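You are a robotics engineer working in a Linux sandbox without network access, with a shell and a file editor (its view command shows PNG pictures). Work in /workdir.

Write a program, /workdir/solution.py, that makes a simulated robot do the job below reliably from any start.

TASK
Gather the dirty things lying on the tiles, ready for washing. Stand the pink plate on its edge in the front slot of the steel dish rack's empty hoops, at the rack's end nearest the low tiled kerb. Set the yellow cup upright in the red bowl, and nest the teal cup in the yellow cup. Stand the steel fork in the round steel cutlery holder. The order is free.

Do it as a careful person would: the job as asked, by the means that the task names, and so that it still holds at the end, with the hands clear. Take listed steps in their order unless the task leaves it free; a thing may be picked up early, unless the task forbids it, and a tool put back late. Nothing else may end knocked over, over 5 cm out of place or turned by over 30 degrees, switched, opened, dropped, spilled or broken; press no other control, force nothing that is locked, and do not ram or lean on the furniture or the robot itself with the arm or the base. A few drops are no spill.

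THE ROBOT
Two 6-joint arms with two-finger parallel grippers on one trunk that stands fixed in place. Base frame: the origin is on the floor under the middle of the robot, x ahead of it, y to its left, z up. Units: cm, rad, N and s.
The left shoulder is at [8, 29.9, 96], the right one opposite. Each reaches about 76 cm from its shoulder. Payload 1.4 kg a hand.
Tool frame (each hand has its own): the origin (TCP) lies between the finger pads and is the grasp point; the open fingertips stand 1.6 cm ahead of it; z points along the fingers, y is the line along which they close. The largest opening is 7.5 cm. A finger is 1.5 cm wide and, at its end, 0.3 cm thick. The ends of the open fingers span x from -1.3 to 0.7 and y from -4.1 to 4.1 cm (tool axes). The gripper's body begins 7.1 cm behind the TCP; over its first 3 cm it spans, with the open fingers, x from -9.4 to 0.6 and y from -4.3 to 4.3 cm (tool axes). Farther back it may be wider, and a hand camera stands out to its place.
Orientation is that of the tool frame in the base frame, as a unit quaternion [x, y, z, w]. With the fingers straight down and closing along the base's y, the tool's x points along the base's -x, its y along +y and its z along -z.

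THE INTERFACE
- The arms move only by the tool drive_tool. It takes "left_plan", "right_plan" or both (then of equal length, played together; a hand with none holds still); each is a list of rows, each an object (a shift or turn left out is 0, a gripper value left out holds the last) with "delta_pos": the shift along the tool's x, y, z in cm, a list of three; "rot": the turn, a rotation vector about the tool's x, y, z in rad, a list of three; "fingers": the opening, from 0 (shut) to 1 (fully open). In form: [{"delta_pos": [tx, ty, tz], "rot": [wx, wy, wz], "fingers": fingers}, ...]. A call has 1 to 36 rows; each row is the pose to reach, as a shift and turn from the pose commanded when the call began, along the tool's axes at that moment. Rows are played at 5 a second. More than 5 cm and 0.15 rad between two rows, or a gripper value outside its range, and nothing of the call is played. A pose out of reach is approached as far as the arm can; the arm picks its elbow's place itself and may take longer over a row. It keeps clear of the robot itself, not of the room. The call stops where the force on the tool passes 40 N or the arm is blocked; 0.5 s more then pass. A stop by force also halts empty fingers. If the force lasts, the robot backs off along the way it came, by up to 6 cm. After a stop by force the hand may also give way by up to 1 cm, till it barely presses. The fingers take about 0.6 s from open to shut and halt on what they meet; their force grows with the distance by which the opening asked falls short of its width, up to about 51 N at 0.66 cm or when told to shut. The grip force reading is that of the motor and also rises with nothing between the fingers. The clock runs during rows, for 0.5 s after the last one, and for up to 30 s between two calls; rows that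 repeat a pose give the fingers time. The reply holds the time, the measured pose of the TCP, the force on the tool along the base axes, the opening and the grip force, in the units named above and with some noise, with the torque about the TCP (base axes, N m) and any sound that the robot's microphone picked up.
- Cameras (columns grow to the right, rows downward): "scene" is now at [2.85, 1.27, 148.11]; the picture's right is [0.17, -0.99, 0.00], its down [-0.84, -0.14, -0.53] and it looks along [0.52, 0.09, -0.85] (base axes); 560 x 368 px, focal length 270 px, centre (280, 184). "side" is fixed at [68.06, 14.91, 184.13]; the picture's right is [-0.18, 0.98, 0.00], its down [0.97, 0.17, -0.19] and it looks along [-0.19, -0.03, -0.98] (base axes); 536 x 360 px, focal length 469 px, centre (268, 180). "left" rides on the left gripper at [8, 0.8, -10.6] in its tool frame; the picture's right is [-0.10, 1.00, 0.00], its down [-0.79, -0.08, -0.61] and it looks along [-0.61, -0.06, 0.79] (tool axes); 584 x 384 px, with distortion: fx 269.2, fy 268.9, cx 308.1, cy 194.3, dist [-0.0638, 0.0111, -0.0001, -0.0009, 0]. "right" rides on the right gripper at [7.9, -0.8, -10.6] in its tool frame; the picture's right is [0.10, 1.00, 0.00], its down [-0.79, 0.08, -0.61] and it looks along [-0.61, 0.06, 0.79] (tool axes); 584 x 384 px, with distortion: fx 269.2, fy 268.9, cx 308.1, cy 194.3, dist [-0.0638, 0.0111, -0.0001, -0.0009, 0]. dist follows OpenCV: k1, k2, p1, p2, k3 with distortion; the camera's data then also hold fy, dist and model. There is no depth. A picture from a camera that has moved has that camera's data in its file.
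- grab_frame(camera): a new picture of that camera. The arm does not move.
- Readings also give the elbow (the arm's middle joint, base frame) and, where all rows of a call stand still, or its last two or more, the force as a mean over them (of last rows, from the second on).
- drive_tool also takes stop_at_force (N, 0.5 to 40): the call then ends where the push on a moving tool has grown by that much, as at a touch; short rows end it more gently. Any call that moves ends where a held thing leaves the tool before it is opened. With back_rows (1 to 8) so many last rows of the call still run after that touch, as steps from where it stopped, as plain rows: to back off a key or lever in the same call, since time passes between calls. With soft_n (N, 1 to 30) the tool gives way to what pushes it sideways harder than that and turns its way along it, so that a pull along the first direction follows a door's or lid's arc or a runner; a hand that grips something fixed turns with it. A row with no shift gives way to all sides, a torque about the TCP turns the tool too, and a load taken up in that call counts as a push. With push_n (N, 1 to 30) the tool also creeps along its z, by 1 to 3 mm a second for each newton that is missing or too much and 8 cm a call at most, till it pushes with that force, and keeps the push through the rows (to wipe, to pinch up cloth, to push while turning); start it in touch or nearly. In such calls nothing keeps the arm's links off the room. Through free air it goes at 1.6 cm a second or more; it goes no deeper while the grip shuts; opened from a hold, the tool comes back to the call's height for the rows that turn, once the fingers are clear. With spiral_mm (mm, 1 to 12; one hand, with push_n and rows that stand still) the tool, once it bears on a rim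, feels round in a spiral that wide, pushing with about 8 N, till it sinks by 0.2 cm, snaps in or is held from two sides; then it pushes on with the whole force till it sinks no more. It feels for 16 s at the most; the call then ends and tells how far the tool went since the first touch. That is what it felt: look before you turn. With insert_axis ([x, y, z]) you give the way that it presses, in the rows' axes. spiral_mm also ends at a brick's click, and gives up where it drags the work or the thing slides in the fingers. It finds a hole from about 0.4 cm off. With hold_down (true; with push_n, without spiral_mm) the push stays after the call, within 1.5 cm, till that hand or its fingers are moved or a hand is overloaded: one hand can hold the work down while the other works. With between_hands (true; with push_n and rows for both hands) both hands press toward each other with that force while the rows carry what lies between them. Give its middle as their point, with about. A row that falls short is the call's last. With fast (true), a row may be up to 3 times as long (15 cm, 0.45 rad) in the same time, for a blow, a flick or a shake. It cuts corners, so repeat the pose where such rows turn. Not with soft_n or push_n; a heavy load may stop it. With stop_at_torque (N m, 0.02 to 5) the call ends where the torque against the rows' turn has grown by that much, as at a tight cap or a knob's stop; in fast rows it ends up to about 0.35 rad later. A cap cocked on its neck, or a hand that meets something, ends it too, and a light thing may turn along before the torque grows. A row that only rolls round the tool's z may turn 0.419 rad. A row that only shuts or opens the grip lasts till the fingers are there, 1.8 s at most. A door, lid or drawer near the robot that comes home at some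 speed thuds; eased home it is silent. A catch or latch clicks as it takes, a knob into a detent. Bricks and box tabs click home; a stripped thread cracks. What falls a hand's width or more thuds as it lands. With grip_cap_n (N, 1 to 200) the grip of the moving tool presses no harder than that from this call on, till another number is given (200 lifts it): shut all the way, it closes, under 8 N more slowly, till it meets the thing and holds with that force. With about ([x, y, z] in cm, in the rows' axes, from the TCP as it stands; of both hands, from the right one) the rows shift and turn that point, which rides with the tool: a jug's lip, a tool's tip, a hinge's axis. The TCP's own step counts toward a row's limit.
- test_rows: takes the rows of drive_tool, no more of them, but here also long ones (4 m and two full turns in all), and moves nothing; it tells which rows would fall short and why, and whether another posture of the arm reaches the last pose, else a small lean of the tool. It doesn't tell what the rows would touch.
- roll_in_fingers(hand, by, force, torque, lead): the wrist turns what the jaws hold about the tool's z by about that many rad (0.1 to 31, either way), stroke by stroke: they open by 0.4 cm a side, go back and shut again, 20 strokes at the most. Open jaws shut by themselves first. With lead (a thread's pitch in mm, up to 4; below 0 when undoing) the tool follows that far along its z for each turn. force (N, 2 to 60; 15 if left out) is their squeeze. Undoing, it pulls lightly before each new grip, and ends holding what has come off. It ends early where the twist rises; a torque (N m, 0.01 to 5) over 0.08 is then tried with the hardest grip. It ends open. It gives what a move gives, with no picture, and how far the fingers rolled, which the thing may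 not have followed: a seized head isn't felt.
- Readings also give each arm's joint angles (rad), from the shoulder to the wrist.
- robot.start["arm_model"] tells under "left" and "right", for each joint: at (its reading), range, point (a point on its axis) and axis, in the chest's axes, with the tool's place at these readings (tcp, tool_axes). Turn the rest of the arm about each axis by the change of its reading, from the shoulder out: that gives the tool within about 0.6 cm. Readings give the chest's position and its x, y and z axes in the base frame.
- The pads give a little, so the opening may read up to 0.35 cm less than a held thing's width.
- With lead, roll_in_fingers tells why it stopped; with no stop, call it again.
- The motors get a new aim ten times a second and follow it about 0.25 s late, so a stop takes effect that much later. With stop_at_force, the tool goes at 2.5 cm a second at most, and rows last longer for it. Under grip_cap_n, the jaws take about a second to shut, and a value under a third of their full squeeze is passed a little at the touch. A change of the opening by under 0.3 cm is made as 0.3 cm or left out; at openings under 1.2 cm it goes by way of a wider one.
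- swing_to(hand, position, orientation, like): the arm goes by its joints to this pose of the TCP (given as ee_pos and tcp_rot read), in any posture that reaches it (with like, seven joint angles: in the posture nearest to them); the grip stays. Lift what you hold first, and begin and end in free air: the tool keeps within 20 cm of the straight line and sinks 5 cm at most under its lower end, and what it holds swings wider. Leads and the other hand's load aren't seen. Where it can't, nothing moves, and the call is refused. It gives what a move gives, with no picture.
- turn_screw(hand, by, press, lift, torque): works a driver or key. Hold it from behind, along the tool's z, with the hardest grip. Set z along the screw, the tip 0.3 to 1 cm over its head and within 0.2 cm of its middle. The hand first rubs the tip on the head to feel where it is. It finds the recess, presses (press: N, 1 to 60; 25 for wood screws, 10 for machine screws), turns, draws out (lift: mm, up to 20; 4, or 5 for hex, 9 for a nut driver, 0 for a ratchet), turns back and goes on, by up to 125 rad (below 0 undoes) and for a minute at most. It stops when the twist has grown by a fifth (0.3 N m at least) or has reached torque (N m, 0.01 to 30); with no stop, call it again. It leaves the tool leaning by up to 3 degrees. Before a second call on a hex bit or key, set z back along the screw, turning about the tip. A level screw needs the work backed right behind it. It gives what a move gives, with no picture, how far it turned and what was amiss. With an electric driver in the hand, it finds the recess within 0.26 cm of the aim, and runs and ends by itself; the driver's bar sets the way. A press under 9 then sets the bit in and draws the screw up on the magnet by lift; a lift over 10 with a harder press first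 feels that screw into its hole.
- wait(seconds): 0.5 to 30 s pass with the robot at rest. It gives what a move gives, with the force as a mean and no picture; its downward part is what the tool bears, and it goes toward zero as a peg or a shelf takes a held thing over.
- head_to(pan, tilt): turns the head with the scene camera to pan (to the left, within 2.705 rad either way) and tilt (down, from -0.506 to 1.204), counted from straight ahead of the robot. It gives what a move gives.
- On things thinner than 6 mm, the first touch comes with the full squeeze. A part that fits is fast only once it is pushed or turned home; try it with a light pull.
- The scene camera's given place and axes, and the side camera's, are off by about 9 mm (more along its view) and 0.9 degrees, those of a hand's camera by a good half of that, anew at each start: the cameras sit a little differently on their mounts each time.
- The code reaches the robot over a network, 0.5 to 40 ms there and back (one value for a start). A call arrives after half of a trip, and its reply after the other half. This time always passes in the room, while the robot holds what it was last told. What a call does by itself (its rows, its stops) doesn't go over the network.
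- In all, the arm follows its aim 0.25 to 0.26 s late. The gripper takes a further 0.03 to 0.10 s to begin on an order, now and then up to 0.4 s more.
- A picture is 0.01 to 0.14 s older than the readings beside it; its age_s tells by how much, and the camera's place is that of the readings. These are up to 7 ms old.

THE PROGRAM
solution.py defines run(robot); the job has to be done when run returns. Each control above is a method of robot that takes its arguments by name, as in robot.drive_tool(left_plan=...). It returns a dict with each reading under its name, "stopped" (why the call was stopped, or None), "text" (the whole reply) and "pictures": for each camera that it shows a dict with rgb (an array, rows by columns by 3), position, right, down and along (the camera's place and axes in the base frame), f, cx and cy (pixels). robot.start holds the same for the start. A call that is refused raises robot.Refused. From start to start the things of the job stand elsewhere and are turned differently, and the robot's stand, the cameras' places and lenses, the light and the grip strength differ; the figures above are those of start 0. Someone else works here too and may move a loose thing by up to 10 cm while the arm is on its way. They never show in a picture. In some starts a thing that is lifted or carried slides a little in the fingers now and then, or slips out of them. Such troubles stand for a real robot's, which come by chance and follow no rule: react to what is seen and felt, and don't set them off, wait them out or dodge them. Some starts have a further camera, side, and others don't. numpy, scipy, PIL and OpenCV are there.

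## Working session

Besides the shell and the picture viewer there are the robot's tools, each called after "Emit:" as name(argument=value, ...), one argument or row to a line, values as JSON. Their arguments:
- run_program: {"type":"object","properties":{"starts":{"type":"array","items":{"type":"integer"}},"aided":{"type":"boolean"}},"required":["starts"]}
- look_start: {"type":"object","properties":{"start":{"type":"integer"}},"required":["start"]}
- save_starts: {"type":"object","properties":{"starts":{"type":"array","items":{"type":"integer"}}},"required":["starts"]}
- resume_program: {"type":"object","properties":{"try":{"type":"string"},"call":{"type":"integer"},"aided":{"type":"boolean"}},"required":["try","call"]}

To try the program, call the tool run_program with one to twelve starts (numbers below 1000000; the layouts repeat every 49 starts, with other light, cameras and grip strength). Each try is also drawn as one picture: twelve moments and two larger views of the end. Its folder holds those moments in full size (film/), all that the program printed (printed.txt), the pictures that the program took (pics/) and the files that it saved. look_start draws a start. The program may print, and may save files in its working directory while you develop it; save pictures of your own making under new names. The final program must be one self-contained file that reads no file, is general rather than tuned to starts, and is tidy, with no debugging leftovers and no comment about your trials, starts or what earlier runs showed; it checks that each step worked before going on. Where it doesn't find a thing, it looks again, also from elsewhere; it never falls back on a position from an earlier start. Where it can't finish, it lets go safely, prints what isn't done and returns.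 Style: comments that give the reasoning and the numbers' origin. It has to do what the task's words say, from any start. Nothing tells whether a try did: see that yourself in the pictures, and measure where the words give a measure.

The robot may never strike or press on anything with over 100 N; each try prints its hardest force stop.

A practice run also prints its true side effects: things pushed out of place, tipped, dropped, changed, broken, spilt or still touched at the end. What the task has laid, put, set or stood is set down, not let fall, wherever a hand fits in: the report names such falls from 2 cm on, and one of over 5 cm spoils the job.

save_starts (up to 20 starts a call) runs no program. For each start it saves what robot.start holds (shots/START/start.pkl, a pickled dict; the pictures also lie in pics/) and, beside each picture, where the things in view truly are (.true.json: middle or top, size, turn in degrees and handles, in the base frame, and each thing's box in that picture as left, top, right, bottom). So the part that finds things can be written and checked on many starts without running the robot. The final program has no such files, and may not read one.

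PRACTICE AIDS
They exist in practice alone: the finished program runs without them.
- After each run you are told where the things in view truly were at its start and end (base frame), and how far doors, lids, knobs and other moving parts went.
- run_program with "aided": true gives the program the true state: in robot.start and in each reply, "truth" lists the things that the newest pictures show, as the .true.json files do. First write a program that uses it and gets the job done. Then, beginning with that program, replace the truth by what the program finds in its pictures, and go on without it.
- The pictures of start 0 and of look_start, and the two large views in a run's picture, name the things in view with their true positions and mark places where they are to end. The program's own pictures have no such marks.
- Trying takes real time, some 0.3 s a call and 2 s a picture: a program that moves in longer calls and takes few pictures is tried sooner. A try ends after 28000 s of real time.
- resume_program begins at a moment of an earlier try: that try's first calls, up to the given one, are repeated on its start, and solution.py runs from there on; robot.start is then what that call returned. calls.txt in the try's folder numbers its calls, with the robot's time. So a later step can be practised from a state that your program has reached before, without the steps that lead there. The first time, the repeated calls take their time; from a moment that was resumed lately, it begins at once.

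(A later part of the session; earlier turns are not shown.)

View /workdir/m0.png

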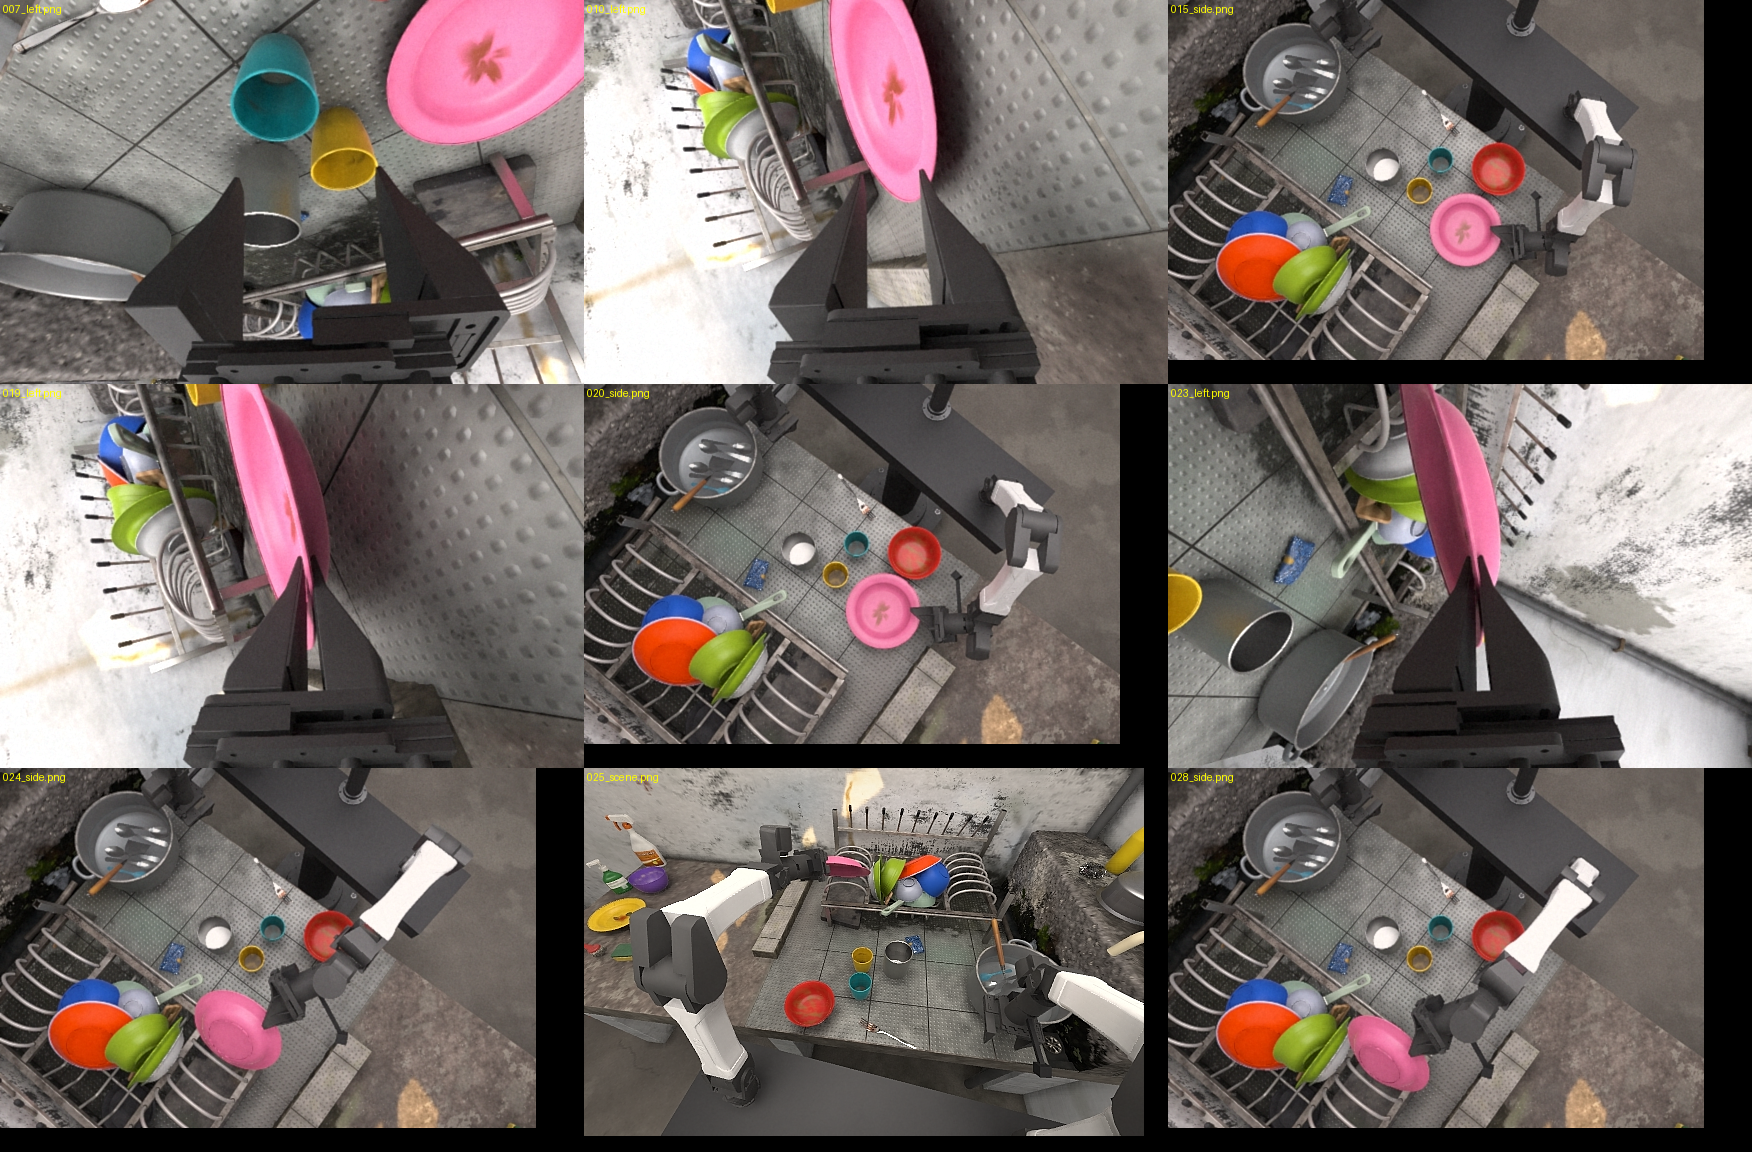

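```bash
cd /workdir && ls . src dev && wc -l src/*.py && cat src/p1_geometry.py src/p2_room.py
```

```text
.:
a.png
b.png
dev
dump.py
m0.png
m1.png
m2.png
m3.png
pics
runs
shots
solution.py
src
start0
t.py
t2.py

dev:
__pycache__
base.py
build.sh
cams.pkl
data.py
dbg.py
e_cup.py
e_plate1.py
e_plate2.py
fake.py
herr.pkl
hv.pkl
lib.py
mont.py
mv.py
reg.py
t2.py
t3.py
t_cal.py
t_geom.py
t_park.py
t_room.py
t_shape.py
t_shape2.py

src:
p1_geometry.py
p2_room.py
p3_things.py
p4_space.py
p5_arm.py
p6_job.py
  195 src/p1_geometry.py
  188 src/p2_room.py
   95 src/p3_things.py
   67 src/p4_space.py
  182 src/p5_arm.py
  117 src/p6_job.py
  844 total
import copy
import itertools
import math

import cv2
import numpy as np
from scipy.ndimage import gaussian_filter1d, map_coordinates
from scipy.optimize import least_squares
from scipy.spatial.transform import Rotation


class Trouble(Exception):
    """A step did not work out; the message says what was seen or felt."""


# --------------------------------------------------------------------------------------------
# Geometry. Poses are 4 x 4 matrices, lengths are in cm.
# --------------------------------------------------------------------------------------------
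DEG = math.pi / 180
UP = np.array([0.0, 0.0, 1.0])


def unit(v):
    return np.asarray(v, float) / np.linalg.norm(v)


def shift(x=0.0, y=0.0, z=0.0):
    pose = np.eye(4)
    pose[:3, 3] = x, y, z
    return pose


def turn(axis, angle):
    """Turn about x (0), y (1) or z (2)."""
    pose = np.eye(4)
    a, b = (axis + 1) % 3, (axis + 2) % 3
    pose[a, a] = pose[b, b] = math.cos(angle)
    pose[b, a] = math.sin(angle)
    pose[a, b] = -pose[b, a]
    return pose


def twist(six):
    """The pose made of a shift and a rotation vector."""
    pose = shift(*six[:3])
    pose[:3, :3] = cv2.Rodrigues(np.array(six[3:], float))[0]
    return pose


def untwist(pose):
    return np.r_[pose[:3, 3], Rotation.from_matrix(pose[:3, :3]).as_rotvec()]


def inverse(pose):
    back = np.eye(4)
    back[:3, :3] = pose[:3, :3].T
    back[:3, 3] = -pose[:3, :3].T @ pose[:3, 3]
    return back


def carry(pose, points):
    return np.asarray(points, float) @ pose[:3, :3].T + pose[:3, 3]


def apart(a, b):
    """Distance and angle between two poses."""
    cosine = (np.sum(a[:3, :3] * b[:3, :3]) - 1) / 2
    return np.linalg.norm(a[:3, 3] - b[:3, 3]), math.acos(min(1.0, max(-1.0, cosine)))


def between(a, b, count):
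    """Evenly spaced poses after a, up to b."""
    step = untwist(inverse(a) @ b)
    return [a @ twist(step * (k + 1) / count) for k in range(count)]


def circle(radius, z=0.0, count=48):
    angles = np.arange(count) * 2 * math.pi / count
    return np.column_stack([radius * np.cos(angles), radius * np.sin(angles), np.full(count, z)])


def jacobian(function, x, step=1e-4):
    at_x = function(x)
    return np.column_stack([(function(x + step * e) - at_x) / step for e in np.eye(len(x))])


# --------------------------------------------------------------------------------------------
# Arm kinematics, in closed form from the axes in robot.start["arm_model"]: a turning base,
# three parallel joints, a sideways joint and a roll. The left arm counts three joints the
# other way round.
# --------------------------------------------------------------------------------------------
UPPER_ARM, FOREARM, WRIST_LINK, FOREARM_KINK = 26.4, 25.225, 7.4, 0.2405
WRIST_IN_TOOL = np.array([-4.4, 0.0, -16.63])
JOINT_LOW = np.array([-2.583, -1.536, 0.035, -1.536, 0.035, -2.059])
JOINT_HIGH = np.array([3.019, 2.059, 3.054, 1.536, 3.107, 2.059])
FINGERS_DOWN = np.diag([-1.0, 1.0, -1.0, 1.0])
FULL_GAP = 7.5


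def links(side, q):
    """Poses of upper arm, forearm, wrist link and tool in the base frame; side is 1 for left."""
    upper = shift(6, 30 * side, 96) @ turn(2, -side * q[0]) @ shift(2) @ turn(1, q[1])
    fore = upper @ shift(z=UPPER_ARM) @ turn(1, q[2])
    wrist = (fore @ turn(1, -FOREARM_KINK) @ shift(z=FOREARM)
             @ turn(1, q[3] + FOREARM_KINK - math.pi) @ shift(z=-WRIST_LINK))
    tool = (wrist @ turn(0, side * (q[4] - math.pi / 2)) @ turn(2, side * q[5])
            @ FINGERS_DOWN @ shift(*-WRIST_IN_TOOL))
    return upper, fore, wrist, tool


def forward(side, q):
    return links(side, q)[3]


def backward(side, tool):
    """Joint angles for a tool pose, elbow up, or None if it is too far away."""
    x, y, z = carry(tool, WRIST_IN_TOOL) - (6, 30 * side, 96)
    yaw = math.atan2(y, x)
    local = turn(2, -yaw) @ tool @ FINGERS_DOWN
    pitch = math.atan2(local[0, 2], local[2, 2])
    sideways = math.asin(min(1.0, max(-1.0, -local[1, 2])))
    roll = math.atan2(local[1, 0], local[1, 1])
    out = math.hypot(x, y) - 2 + WRIST_LINK * math.sin(pitch)
    up = z + WRIST_LINK * math.cos(pitch)
    cosine = (out ** 2 + up ** 2 - UPPER_ARM ** 2 - FOREARM ** 2) / (2 * UPPER_ARM * FOREARM)
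    if abs(cosine) > 1:
        return None
    bend = math.acos(cosine)
    lift = math.atan2(out, up) - math.atan2(FOREARM * math.sin(bend), UPPER_ARM + FOREARM * cosine)
    elbow = bend + FOREARM_KINK
    return np.array([-side * yaw, lift, elbow, pitch + math.pi - lift - elbow,
                     math.pi / 2 + side * sideways, side * roll])


def slack(q):
    """How far (rad) a posture stays from the joints' ends and from a fully stretched elbow."""
    if q is None:
        return -1.0
    return min((q - JOINT_LOW).min(), (JOINT_HIGH - q).min(), (q[2] - FOREARM_KINK) / 2)


# --------------------------------------------------------------------------------------------
# Pictures
# --------------------------------------------------------------------------------------------
class View:
    """A picture together with its camera's pose."""

    def __init__(self, picture):
        self.rgb = picture["rgb"]
        u, _, v = np.linalg.svd(np.column_stack([picture[k] for k in ("right", "down", "along")]))
        self.pose = shift(*picture["position"])
        self.pose[:3, :3] = u @ v
        self.focal = np.array([picture["f"], picture.get("fy", picture["f"])], float)
        self.centre = np.array([picture["cx"], picture["cy"]], float)
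        self.distortion = np.array(picture.get("dist", [0] * 5), float)
        # Logarithmic grey makes contrasts the same under any exposure.
        self.grey = np.log(cv2.cvtColor(self.rgb, cv2.COLOR_RGB2GRAY).astype(np.float32) + 12)

    def at(self, pose):
        other = copy.copy(self)
        other.pose = pose
        return other

    def project(self, points):
        """Pixels of points; those behind or far beside the camera land outside the picture."""
        local = (np.asarray(points, float) - self.pose[:3, 3]) @ self.pose[:3, :3]
        depth = np.maximum(local[..., 2], 1e-3)
        x, y = local[..., 0] / depth, local[..., 1] / depth
        k1, k2, p1, p2, k3 = self.distortion
        r2 = np.minimum(x * x + y * y, 2.5)
        gain = 1 + r2 * (k1 + r2 * (k2 + r2 * k3))
        bent = np.stack([x * gain + 2 * p1 * x * y + p2 * (r2 + 2 * x * x),
                         y * gain + 2 * p2 * x * y + p1 * (r2 + 2 * y * y)], -1)
        return np.where(local[..., 2:] > 1, bent * self.focal + self.centre, -999.0)

    def rays(self, pixels):
        (fx, fy), (cx, cy) = self.focal, self.centre
        lens = np.array([[fx, 0, cx], [0, fy, cy], [0, 0, 1]])
        flat = cv2.undistortPoints(np.array(pixels, float).reshape(-1, 1, 2), lens, self.distortion)
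        return np.column_stack([flat[:, 0], np.ones(len(flat))]) @ self.pose[:3, :3].T

    def on_level(self, pixels, z):
        rays, eye = self.rays(pixels), self.pose[:3, 3]
        return eye + rays * ((z - eye[2]) / rays[:, 2:])

    def sample(self, image, points):
        """Values of a float image where the points appear, NaN outside it."""
        return lookup(image, self.project(points))


def lookup(image, pixels):
    flat = pixels.reshape(-1, 2).astype(np.float32)
    padded = np.resize(flat, (-(-len(flat) // 1024), 1024, 2))   # remap wants a modest 2-D map
    values = cv2.remap(image, padded, None, cv2.INTER_LINEAR, borderValue=(np.nan,) * 4)
    return values.reshape(-1, *image.shape[2:])[:len(flat)].reshape(pixels.shape[:-1] + image.shape[2:])


# --------------------------------------------------------------------------------------------
# The washing place. The room frame has its origin on the floor under the plate's slot, x into
# the rack, y toward the kerb and z up. The fixtures' shapes are given in this frame; where the
# frame lies is found in the pictures. Sizes are triangulated from camera views.
# --------------------------------------------------------------------------------------------
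TILES = 75.0                                   # height of the counter
COUNTER_EDGE = -58.0
TILE_PITCH = 20.0
# Tile joints as (axis they are constant in, that coordinate, from, to).
TILE_JOINTS = [(0, -43.3, -58, 21), (0, -23.3, -58, 21), (1, 4.65, -56, -9),
               (1, -15.35, -56, -9), (1, -35.35, -56, -9), (1, -55.35, -56, -9)]
RAIL_TOP = 88.6                                # the rails that carry the hoops and the plate
HOOP_X = [-2.9, 3.0, 8.4, 13.3, 19.0, 24.4]    # the slot lies between the first two
HOOP_HALF_WIDTH, HOOP_RISE = 8.4, 5.8
FAR_HOOPS = (2.1, -52.0, 0.0)                  # the same hoops again, at the rack's other end


def hoop(x, angles):
    return np.column_stack([np.full(len(angles), x), HOOP_HALF_WIDTH * np.sin(angles),
                            RAIL_TOP + HOOP_RISE * np.cos(angles)])


def joint_marks(view, reach):
    """Finds the dark tile joints within reach (cm) of where the view expects them.

    Returns the marks' rays in the camera's frame, their axes and their true coordinates.
    """
    across = np.arange(-reach - 0.7, reach + 0.71, 0.1)
    along = np.linspace(-1.4, 1.4, 9)
    marks = []
    for axis, place, first, last in TILE_JOINTS:
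        stations = np.arange(first, last, 2.5)
        points = np.full((len(stations), len(along), len(across), 3), TILES)
        points[..., axis] = place + across
        points[..., 1 - axis] = (stations[:, None] + along)[..., None]
        grey = view.sample(view.grey, points)
        depth = np.nan_to_num(np.minimum(grey[..., :-14], grey[..., 14:]) - grey[..., 7:-7], nan=-1)
        # The tiles' dots are dark too, but only a joint is dark all along a station.
        depth = gaussian_filter1d(np.sort(depth, 1)[:, 2:6].mean(1), 1.0, axis=1)
        for profile, station in zip(depth, stations):
            k = profile.argmax()
            if profile[k] > 0.09 and 0 < k < len(profile) - 1:
                weight = np.clip(profile - 0.4 * profile[k], 0, None)
                weight[np.abs(np.arange(len(profile)) - k) > 4] = 0
                point = np.full(3, TILES)
                point[axis], point[1 - axis] = place + np.average(across[7:-7], weights=weight), station
                marks.append((*point, axis, place))
    marks = np.reshape(marks, (-1, 5))
    return carry(inverse(view.pose), marks[:, :3]), marks[:, 3].astype(int), marks[:, 4]


def register(view, prior, guess=np.zeros(6)):
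    """Corrects a camera pose of known uncertainty until the tile joints fit.

    Returns the correction (a twist in the camera's frame), its covariance and how many marks
    agree within a millimetre, counted for the direction of joints that has fewer.
    """
    x, stiffness = np.array(guess, float), np.linalg.inv(prior)
    for reach, scales in ((3.0, (1.0, 0.4)), (1.2, (0.3, 0.12)), (0.6, (0.07,))):
        rays, axes, places = joint_marks(view.at(view.pose @ twist(x)), reach)
        if len(rays) < 8:
            return np.zeros(6), prior, 0

        def misses(x):
            pose = view.pose @ twist(x)
            d = rays @ pose[:3, :3].T
            return pose[axes, 3] + d[np.arange(len(d)), axes] * (TILES - pose[2, 3]) / d[:, 2] - places

        for scale in np.repeat(scales, 5):     # ever less weight for marks that do not fit
            miss, slope = misses(x), jacobian(misses, x)
            weighted = slope.T / (1 + (miss / scale) ** 2) ** 2 / 0.1 ** 2
            information = weighted @ slope + stiffness
            x = x - np.linalg.solve(information, weighted @ miss + stiffness @ x)
    return x, np.linalg.inv(information), np.bincount(axes[np.abs(misses(x)) < 0.1], minlength=2).min()


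def tile_matches(view):
    """Poses of the base in the room frame at which the tile joints fit a view in the base frame."""
    steps = np.arange(-75, 75, 0.25)
    grid = np.stack([*np.meshgrid(steps, steps, indexing="ij"), np.full((len(steps),) * 2, TILES)], -1)
    middle = shift(50)                         # the middle of the arms' working space
    plan = np.nan_to_num(view.sample(view.grey, carry(middle, grid)))
    pattern = np.zeros((2, 121, 121), np.float32)            # 1 cm a cell, origin in the middle
    for axis, place, first, last in TILE_JOINTS:
        pattern[axis, 60 + round(place), 60 + first:60 + last] = 1
    found = []
    for degrees in np.arange(-80, 81, 1.5):    # the robot faces the counter, more or less
        spin = cv2.getRotationMatrix2D((len(steps) / 2,) * 2, -degrees, 1)
        turned, score = cv2.warpAffine(plan, spin, plan.shape), 0
        for axis, image in enumerate((turned, turned.T)):
            smooth = cv2.blur(image, (13, 1))
            before, behind = np.roll(smooth, 3, 0), np.roll(smooth, -3, 0)
            depth = np.minimum(before, behind) - smooth - np.abs(before - behind) / 2
            lines = cv2.dilate(np.clip(depth - 0.04, 0, 0.12), np.ones((7, 1)))[::4, ::4]
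            match = cv2.filter2D(lines, -1, pattern[axis], borderType=cv2.BORDER_CONSTANT)
            score = score + (match.T if axis else match)
        for i, j in np.argwhere(score == cv2.dilate(score, np.ones((9, 9)))):
            found.append((score[i, j], degrees, steps[4 * i], steps[4 * j]))
    return [inverse(middle @ turn(2, degrees * DEG) @ shift(x, y))
            for _, degrees, x, y in sorted(found, reverse=True)[:30]]


def rack_match(view, slop):
    """How well bright wires show where the empty hoops should be, give or take slop (cm)."""
    wires = np.vstack([hoop(x, np.linspace(-0.9, 0.9, 11)) for x in HOOP_X])
    wires = np.vstack([wires, wires + FAR_HOOPS])
    tries = np.array(list(itertools.product(np.arange(-slop, slop + 0.01, 0.4), [-slop, 0, slop], [0])))
    points = wires + tries[:, None]
    wire, before, behind = (view.sample(view.grey, points + (dx, 0, 0)) for dx in (0, -2, 2))
    return np.clip(np.nan_to_num(wire - np.maximum(before, behind)), -0.1, 0.4).mean(1).max()


def scene_prior(pose):
    """Uncertainty of the scene camera's pose: its mount (0.9 cm, 0.9 degrees) and the stand."""
    def with_stand(x):
        return untwist(inverse(pose) @ shift(x[0], x[1]) @ turn(2, x[2]) @ pose)

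    slope = jacobian(with_stand, np.zeros(3)) * (3.0, 3.0, 3 * DEG)
    return slope @ slope.T + np.diag([0.9] * 3 + [0.9 * DEG] * 3) ** 2


def locate_room(view):
    """Returns the scene camera's pose in the room frame and how well the rack matched.

    The tile joints repeat, so several frames fit them; the hoops pick the right one.
    """
    candidates = [view.at(base @ view.pose) for base in tile_matches(view)]
    best = (None, 0.0)
    for placed in sorted(candidates, key=lambda c: -rack_match(c, 2.0))[:8]:
        x, _, agreeing = register(placed, scene_prior(placed.pose))
        match = rack_match(placed.at(placed.pose @ twist(x)), 0.8) * min(1, agreeing / 18)
        if match > best[1]:
            best = (placed.pose @ twist(x), match)
    return best


# --------------------------------------------------------------------------------------------
# The fingers as the hand camera sees them
# --------------------------------------------------------------------------------------------
# Corners of a finger's outline in the tool frame, y counted outward from the pad.
FINGER_OUTLINE = np.array([[0.42, 3.23, -6.9], [0.37, 0.9, -1.0], [0.42, 0.37, 1.68],
                           [0.31, 0.11, 1.70], [-0.87, 0.05, 1.42], [-4.83, 0.29, -2.82]])


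def fit_hand_camera(view, gap):
    """The camera's true pose in the tool frame, from the outline of the open fingers.

    The mount is off by about 5 mm, too much for a thin fork. The view is in the tool frame.
    """
    pieces = list(zip(FINGER_OUTLINE, FINGER_OUTLINE[1:], (10, 10, 2, 4, 12)))
    points = np.vstack([a + np.outer((np.arange(n) + 0.5) / n, b - a) for a, b, n in pieces])
    ways = np.vstack([np.tile(unit(b - a), (n, 1)) for a, b, n in pieces])
    half, mirror = len(points), np.array([1, -1, 1])
    points = points + (0, gap / 2, 0)
    points, ways = np.vstack([points, points * mirror]), np.vstack([ways, -ways * mirror])
    bright = cv2.GaussianBlur(np.log(view.rgb.astype(np.float32).max(2) + 12), (0, 0), 0.8)

    def value(pixels):
        return map_coordinates(bright, [pixels[..., 1], pixels[..., 0]], order=1, mode="nearest")

    def seen(x, points=points):
        return view.at(view.pose @ twist(x)).project(points)

    def outward(x):
        way = seen(x, points + 0.01 * ways) - seen(x)
        return np.column_stack([-way[:, 1], way[:, 0]]) / np.linalg.norm(way, axis=1)[:, None]

    # First slide each dark outline over the picture, then settle on the edges themselves.
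    x = np.zeros(6)
    pixels, normals = seen(x), outward(x)
    slides = np.array(list(itertools.product(range(-36, 37), repeat=2)), float)
    for finger in (slice(0, half), slice(half, None)):
        slid = pixels[finger] + slides[:, None]
        contrast = value(slid + 3 * normals[finger]) - value(slid - 3 * normals[finger])
        pixels[finger] = slid[np.clip(contrast, -0.3, 0.5).mean(1).argmax()]
    x[:3] = least_squares(lambda t: (seen(np.r_[t, 0, 0, 0]) - pixels).ravel(), x[:3]).x
    steps = np.arange(-4, 4.1, 0.25)[:, None, None]
    for _ in range(3):
        normals = outward(x)
        near = seen(x) + steps * normals
        rise = np.exp(value(near + 0.7 * normals)) - np.exp(value(near - 0.7 * normals))
        edges = near[rise.argmax(0), np.arange(len(points))]
        clear = value(edges + 2.5 * normals) - value(edges - 2.5 * normals) > 0.3
        x = least_squares(lambda x: np.r_[((seen(x) - edges) * normals).sum(1) * clear,
                                          x[:3] / 0.5, x[3:] / 0.006], x, loss="soft_l1").x
    return view.pose @ twist(x), clear.mean()
```

```bash
cd /workdir && cat src/p3_things.py src/p4_space.py
```

```text
# --------------------------------------------------------------------------------------------
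# The loose things. A thing's frame has its origin in the middle of its underside, z up.
# --------------------------------------------------------------------------------------------
class Round:
    """A round thing, given by rings (radius, height) and, if it has one, by its colour."""

    def __init__(self, name, rings, hues=None, saturation=None):
        self.name, self.hues, self.saturation = name, hues, saturation
        self.points = np.vstack([circle(radius, z) for radius, z in rings])
        self.radius, self.height = np.max(rings, 0)
        self.pose = None

    def coloured(self, view):
        """Its colour's pixels. The limit is half its usual saturation, so edges come out true."""
        hue, saturation, value = cv2.split(cv2.cvtColor(view.rgb.astype(np.float32), cv2.COLOR_RGB2HSV))
        mask = (((hue - self.hues[0]) % 360 < self.hues[1] - self.hues[0])
                & (saturation > self.saturation) & (value > 35)).astype(np.uint8)
        return cv2.morphologyEx(mask, cv2.MORPH_OPEN, cv2.getStructuringElement(cv2.MORPH_CROSS, (3, 3)))


def convex_mask(view, points):
    mask = np.zeros(view.grey.shape, np.uint8)
    pixels = view.project(points)
    pixels = pixels[pixels[:, 0] != -999]
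    if len(pixels) > 2:
        cv2.fillConvexPoly(mask, cv2.convexHull(np.round(pixels).astype(np.int32)), 1)
    return mask


COMPASS = circle(1, count=72)[:, :2]
SLIDING = np.array([3.0, 3.0, 0, 0, 0, 0])     # how far a pose may be off: standing on its base,
LOOSE = np.array([1.5, 1.5, 1.5, 0.3, 0.3, 0])  # or free in the air


def fit_outline(view, thing, pose, spread):
    """Moves a pose until the thing's outline touches its coloured patch from all sides.

    Where something hides the thing, the patch falls short of the outline, so such misses count
    for little. Returns the pose and the share of the outline that touches (0 for no fit).
    """
    count, labels = cv2.connectedComponents(thing.coloured(view))
    inside = np.bincount(labels[convex_mask(view, carry(pose, thing.points)) > 0], minlength=count)
    ours = (inside > 0.25 * np.bincount(labels.ravel())) & (inside > 8)
    ours[0] = False
    patch = ours[labels].astype(np.uint8)
    if patch.sum() < 40:
        return pose, 0.0
    corners = cv2.convexHull(cv2.findNonZero(patch))[:, 0]
    extremes = corners[(corners @ COMPASS.T).argmax(0)]
    free = np.all((extremes > 2) & (extremes < np.array(patch.shape[::-1]) - 3), 1)
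    if free.sum() < 12:
        return pose, 0.0
    reach = (extremes * COMPASS).sum(1)[free]

    def misses(x):
        pixels = view.project(carry(pose @ twist(x * spread), thing.points))
        return (pixels[pixels[:, 0] != -999] @ COMPASS[free].T).max(0, initial=-999) - reach

    x = np.zeros(6)
    for scale in np.repeat([20, 8, 4, 2], 3):
        miss, slope = misses(x), jacobian(misses, x)
        weight = np.where(miss > 0, 1 / (1 + (miss / scale) ** 2) ** 2, 1 / np.hypot(1, miss / scale))
        weighted = slope.T * weight / 4            # neighbouring directions share their errors
        x = x - np.linalg.solve(weighted @ slope + np.eye(6), weighted @ miss + x)
    miss, pose = misses(x), pose @ twist(x * spread)
    outline = convex_mask(view, carry(pose, thing.points))
    slop = 1.0 + 0.15 * view.focal[0] / np.linalg.norm(pose[:3, 3] - view.pose[:3, 3])
    spilt = 1 - np.sum(patch & cv2.dilate(outline, np.ones((5, 5)))) / patch.sum()
    if spilt > 0.06 or patch.sum() < 0.15 * outline.sum():
        return pose, 0.0
    return pose, np.sum(np.abs(miss) < slop) / len(COMPASS)


def on_counter(point):
    """The stretch of counter in front of the rack, where the job's things can be."""
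    return COUNTER_EDGE - 3 < point[0] < -9 and -52 < point[1] < 36


def search_standing(view, thing, level=TILES):
    """Tries every patch of the thing's colour as the thing standing upright at that level."""
    count, _, stats, middles = cv2.connectedComponentsWithStats(thing.coloured(view))
    fits = [(None, 0.0)]
    for k in range(1, count):
        x, y, _ = view.on_level(middles[k], level + 0.6 * thing.height)[0]
        if stats[k, cv2.CC_STAT_AREA] > 40 and on_counter((x, y)):
            fits.append(fit_outline(view, thing, shift(x, y, level), SLIDING))
    return max(fits, key=lambda fit: fit[1])


CUP_RINGS = [(2.45, 0), (2.8, 1), (3.2, 3), (3.45, 5), (3.72, 8.05)]
BOWL_RINGS = [(3.7, 0), (5.2, 1), (6.0, 2), (6.7, 4), (7.9, 6.5)]
PLATE_RINGS = [(5.5, 0), (10.8, 3.3), (10.75, 3.45)]
HOLDER_RINGS = [(4.7, 0), (5.0, 11.5)]


# --------------------------------------------------------------------------------------------
# Free space. The robot and its load are clouds of spheres (x, y, z, radius); the room is made
# of boxes and upright cylinders.
# --------------------------------------------------------------------------------------------
FIXED_BOXES = np.array([                       # x from, to; y from, to; z from, to
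    (-200, 200, -200, 200, 0, TILES),          # the counter's level
    (37, 200, -200, 200, 0, 250),              # back wall
    (-200, 200, -200, -95, 0, 250),            # side wall
    (-60, 37, -95, -72, 0, 106),               # ledge along it
    (-60, 37, -95, -80, 0, 135),               # what stands on the ledge
    (-50, -39, -90, -64, 108, 123),            # tap with its lever
    (-31, 37, 24, 33, 0, 80),                  # kerb
    (-11.5, 30, -62, 9.5, 0, RAIL_TOP + 0.3),  # rack up to its rails
    (-12, 0, -7, 13, 0, 78),                   # slab under the rack's foot
    (2.4, 30, -9, 9, 0, 95),                   # hoops behind the slot
    (-3.6, -2.2, -6, 6, 0, 94.8),              # the first hoop, its top
    (-3.6, -2.2, -9, 9, 0, 92.5),              # and its flanks
    (-6, 30, -62, -9.5, 0, 104),               # dishes in the rack
    (28, 37, -64, 11, 0, 125),                 # the rack's tall back
    (-16, -6, -21, -15, 90, 98),               # a pan's handle sticking out of the rack
    (-30, -12, -64, -55, 0, 98),               # handle of the wok turner
    (-55, -17, -70, -56, 84, 89)], float)      # the pot's handles
FIXED_CYLINDERS = [(-36, -63, 14.8, 88)]       # x, y, radius, top: the wash pot
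OWN_BOXES = np.array([(-10, 17, -44, 44, 0, 90), (-12, 3, -7, 7, 0, 160)], float)   # shelf and mast

FINGER_SPHERES = np.array([                    # y counted outward from the pad
    (-0.15, 0.15, 1.15, 0.5), (-0.7, 0.3, -0.3, 1.0), (-0.6, 0.7, -2.5, 1.1), (-3.0, 0.3, -2.5, 1.0),
    (-0.8, 1.3, -5.0, 1.5), (-3.5, 0.8, -5.0, 1.5), (-6.0, 0.3, -5.0, 1.0),
    (-1.0, 1.8, -7.5, 1.6), (-4.4, 1.5, -7.5, 1.8), (-7.8, 1.0, -7.5, 1.6)])
HAND_SPHERES = np.array(
    [(x, y, -8.8, 1.9) for x in (-7.7, -4.4, -1.1) for y in (-2.7, 0, 2.7)]        # the jaws' slide
    + [(-4.4, 0, -12.5, 3.6), (-4.4, 0, -16.6, 4.0)]                               # the motors
    + [(2.0, 0, -12.0, 1.8), (5.2, 0, -12.0, 1.8), (8.7, 0, -11.7, 2.8)])          # the camera
LINK_SPHERES = (
    np.array([(0, 0, 11, 4.5), (0, 0, 18, 5.0), (0, 0, 26, 6.5)]),                 # upper arm
    np.array([(-5, 0, 2, 6.0), (-6, 0, 9, 4.5), (-6, 0, 15, 4.2), (-6, 0, 20, 4.2), (-6, 0, 24.5, 4.5)]),
    np.array([(0, 0, 3.5, 4.0), (6, 0, 0, 4.0), (4.5, 0, 4.5, 3.5)]))              # wrist link
NO_SPHERES = np.zeros((0, 4))


def hand_spheres(gap):
    finger = FINGER_SPHERES + (0, gap / 2, 0, 0)
    return np.vstack([finger, finger * (1, -1, 1, 1), HAND_SPHERES])


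def carry_spheres(pose, spheres):
    return np.column_stack([carry(pose, spheres[:, :3]), spheres[:, 3]])


def box_gaps(spheres, boxes):
    beyond = np.maximum(boxes[:, 0::2] - spheres[:, None, :3], spheres[:, None, :3] - boxes[:, 1::2])
    outside = np.linalg.norm(np.maximum(beyond, 0), axis=2) + np.minimum(beyond.max(2), 0)
    return outside - spheres[:, 3:]


def cylinder_gaps(spheres, cylinders):
    cylinders = np.asarray(cylinders, float)
    aside = np.linalg.norm(spheres[:, None, :2] - cylinders[:, :2], axis=2) - cylinders[:, 2]
    above = spheres[:, 2:3] - cylinders[:, 3]
    outside = np.hypot(np.maximum(aside, 0), np.maximum(above, 0))
    return outside + np.minimum(np.maximum(aside, above), 0) - spheres[:, 3:]


def sphere_gaps(spheres, others):
    return np.linalg.norm(spheres[:, None, :3] - others[:, :3], axis=2) - spheres[:, 3:] - others[:, 3]
```

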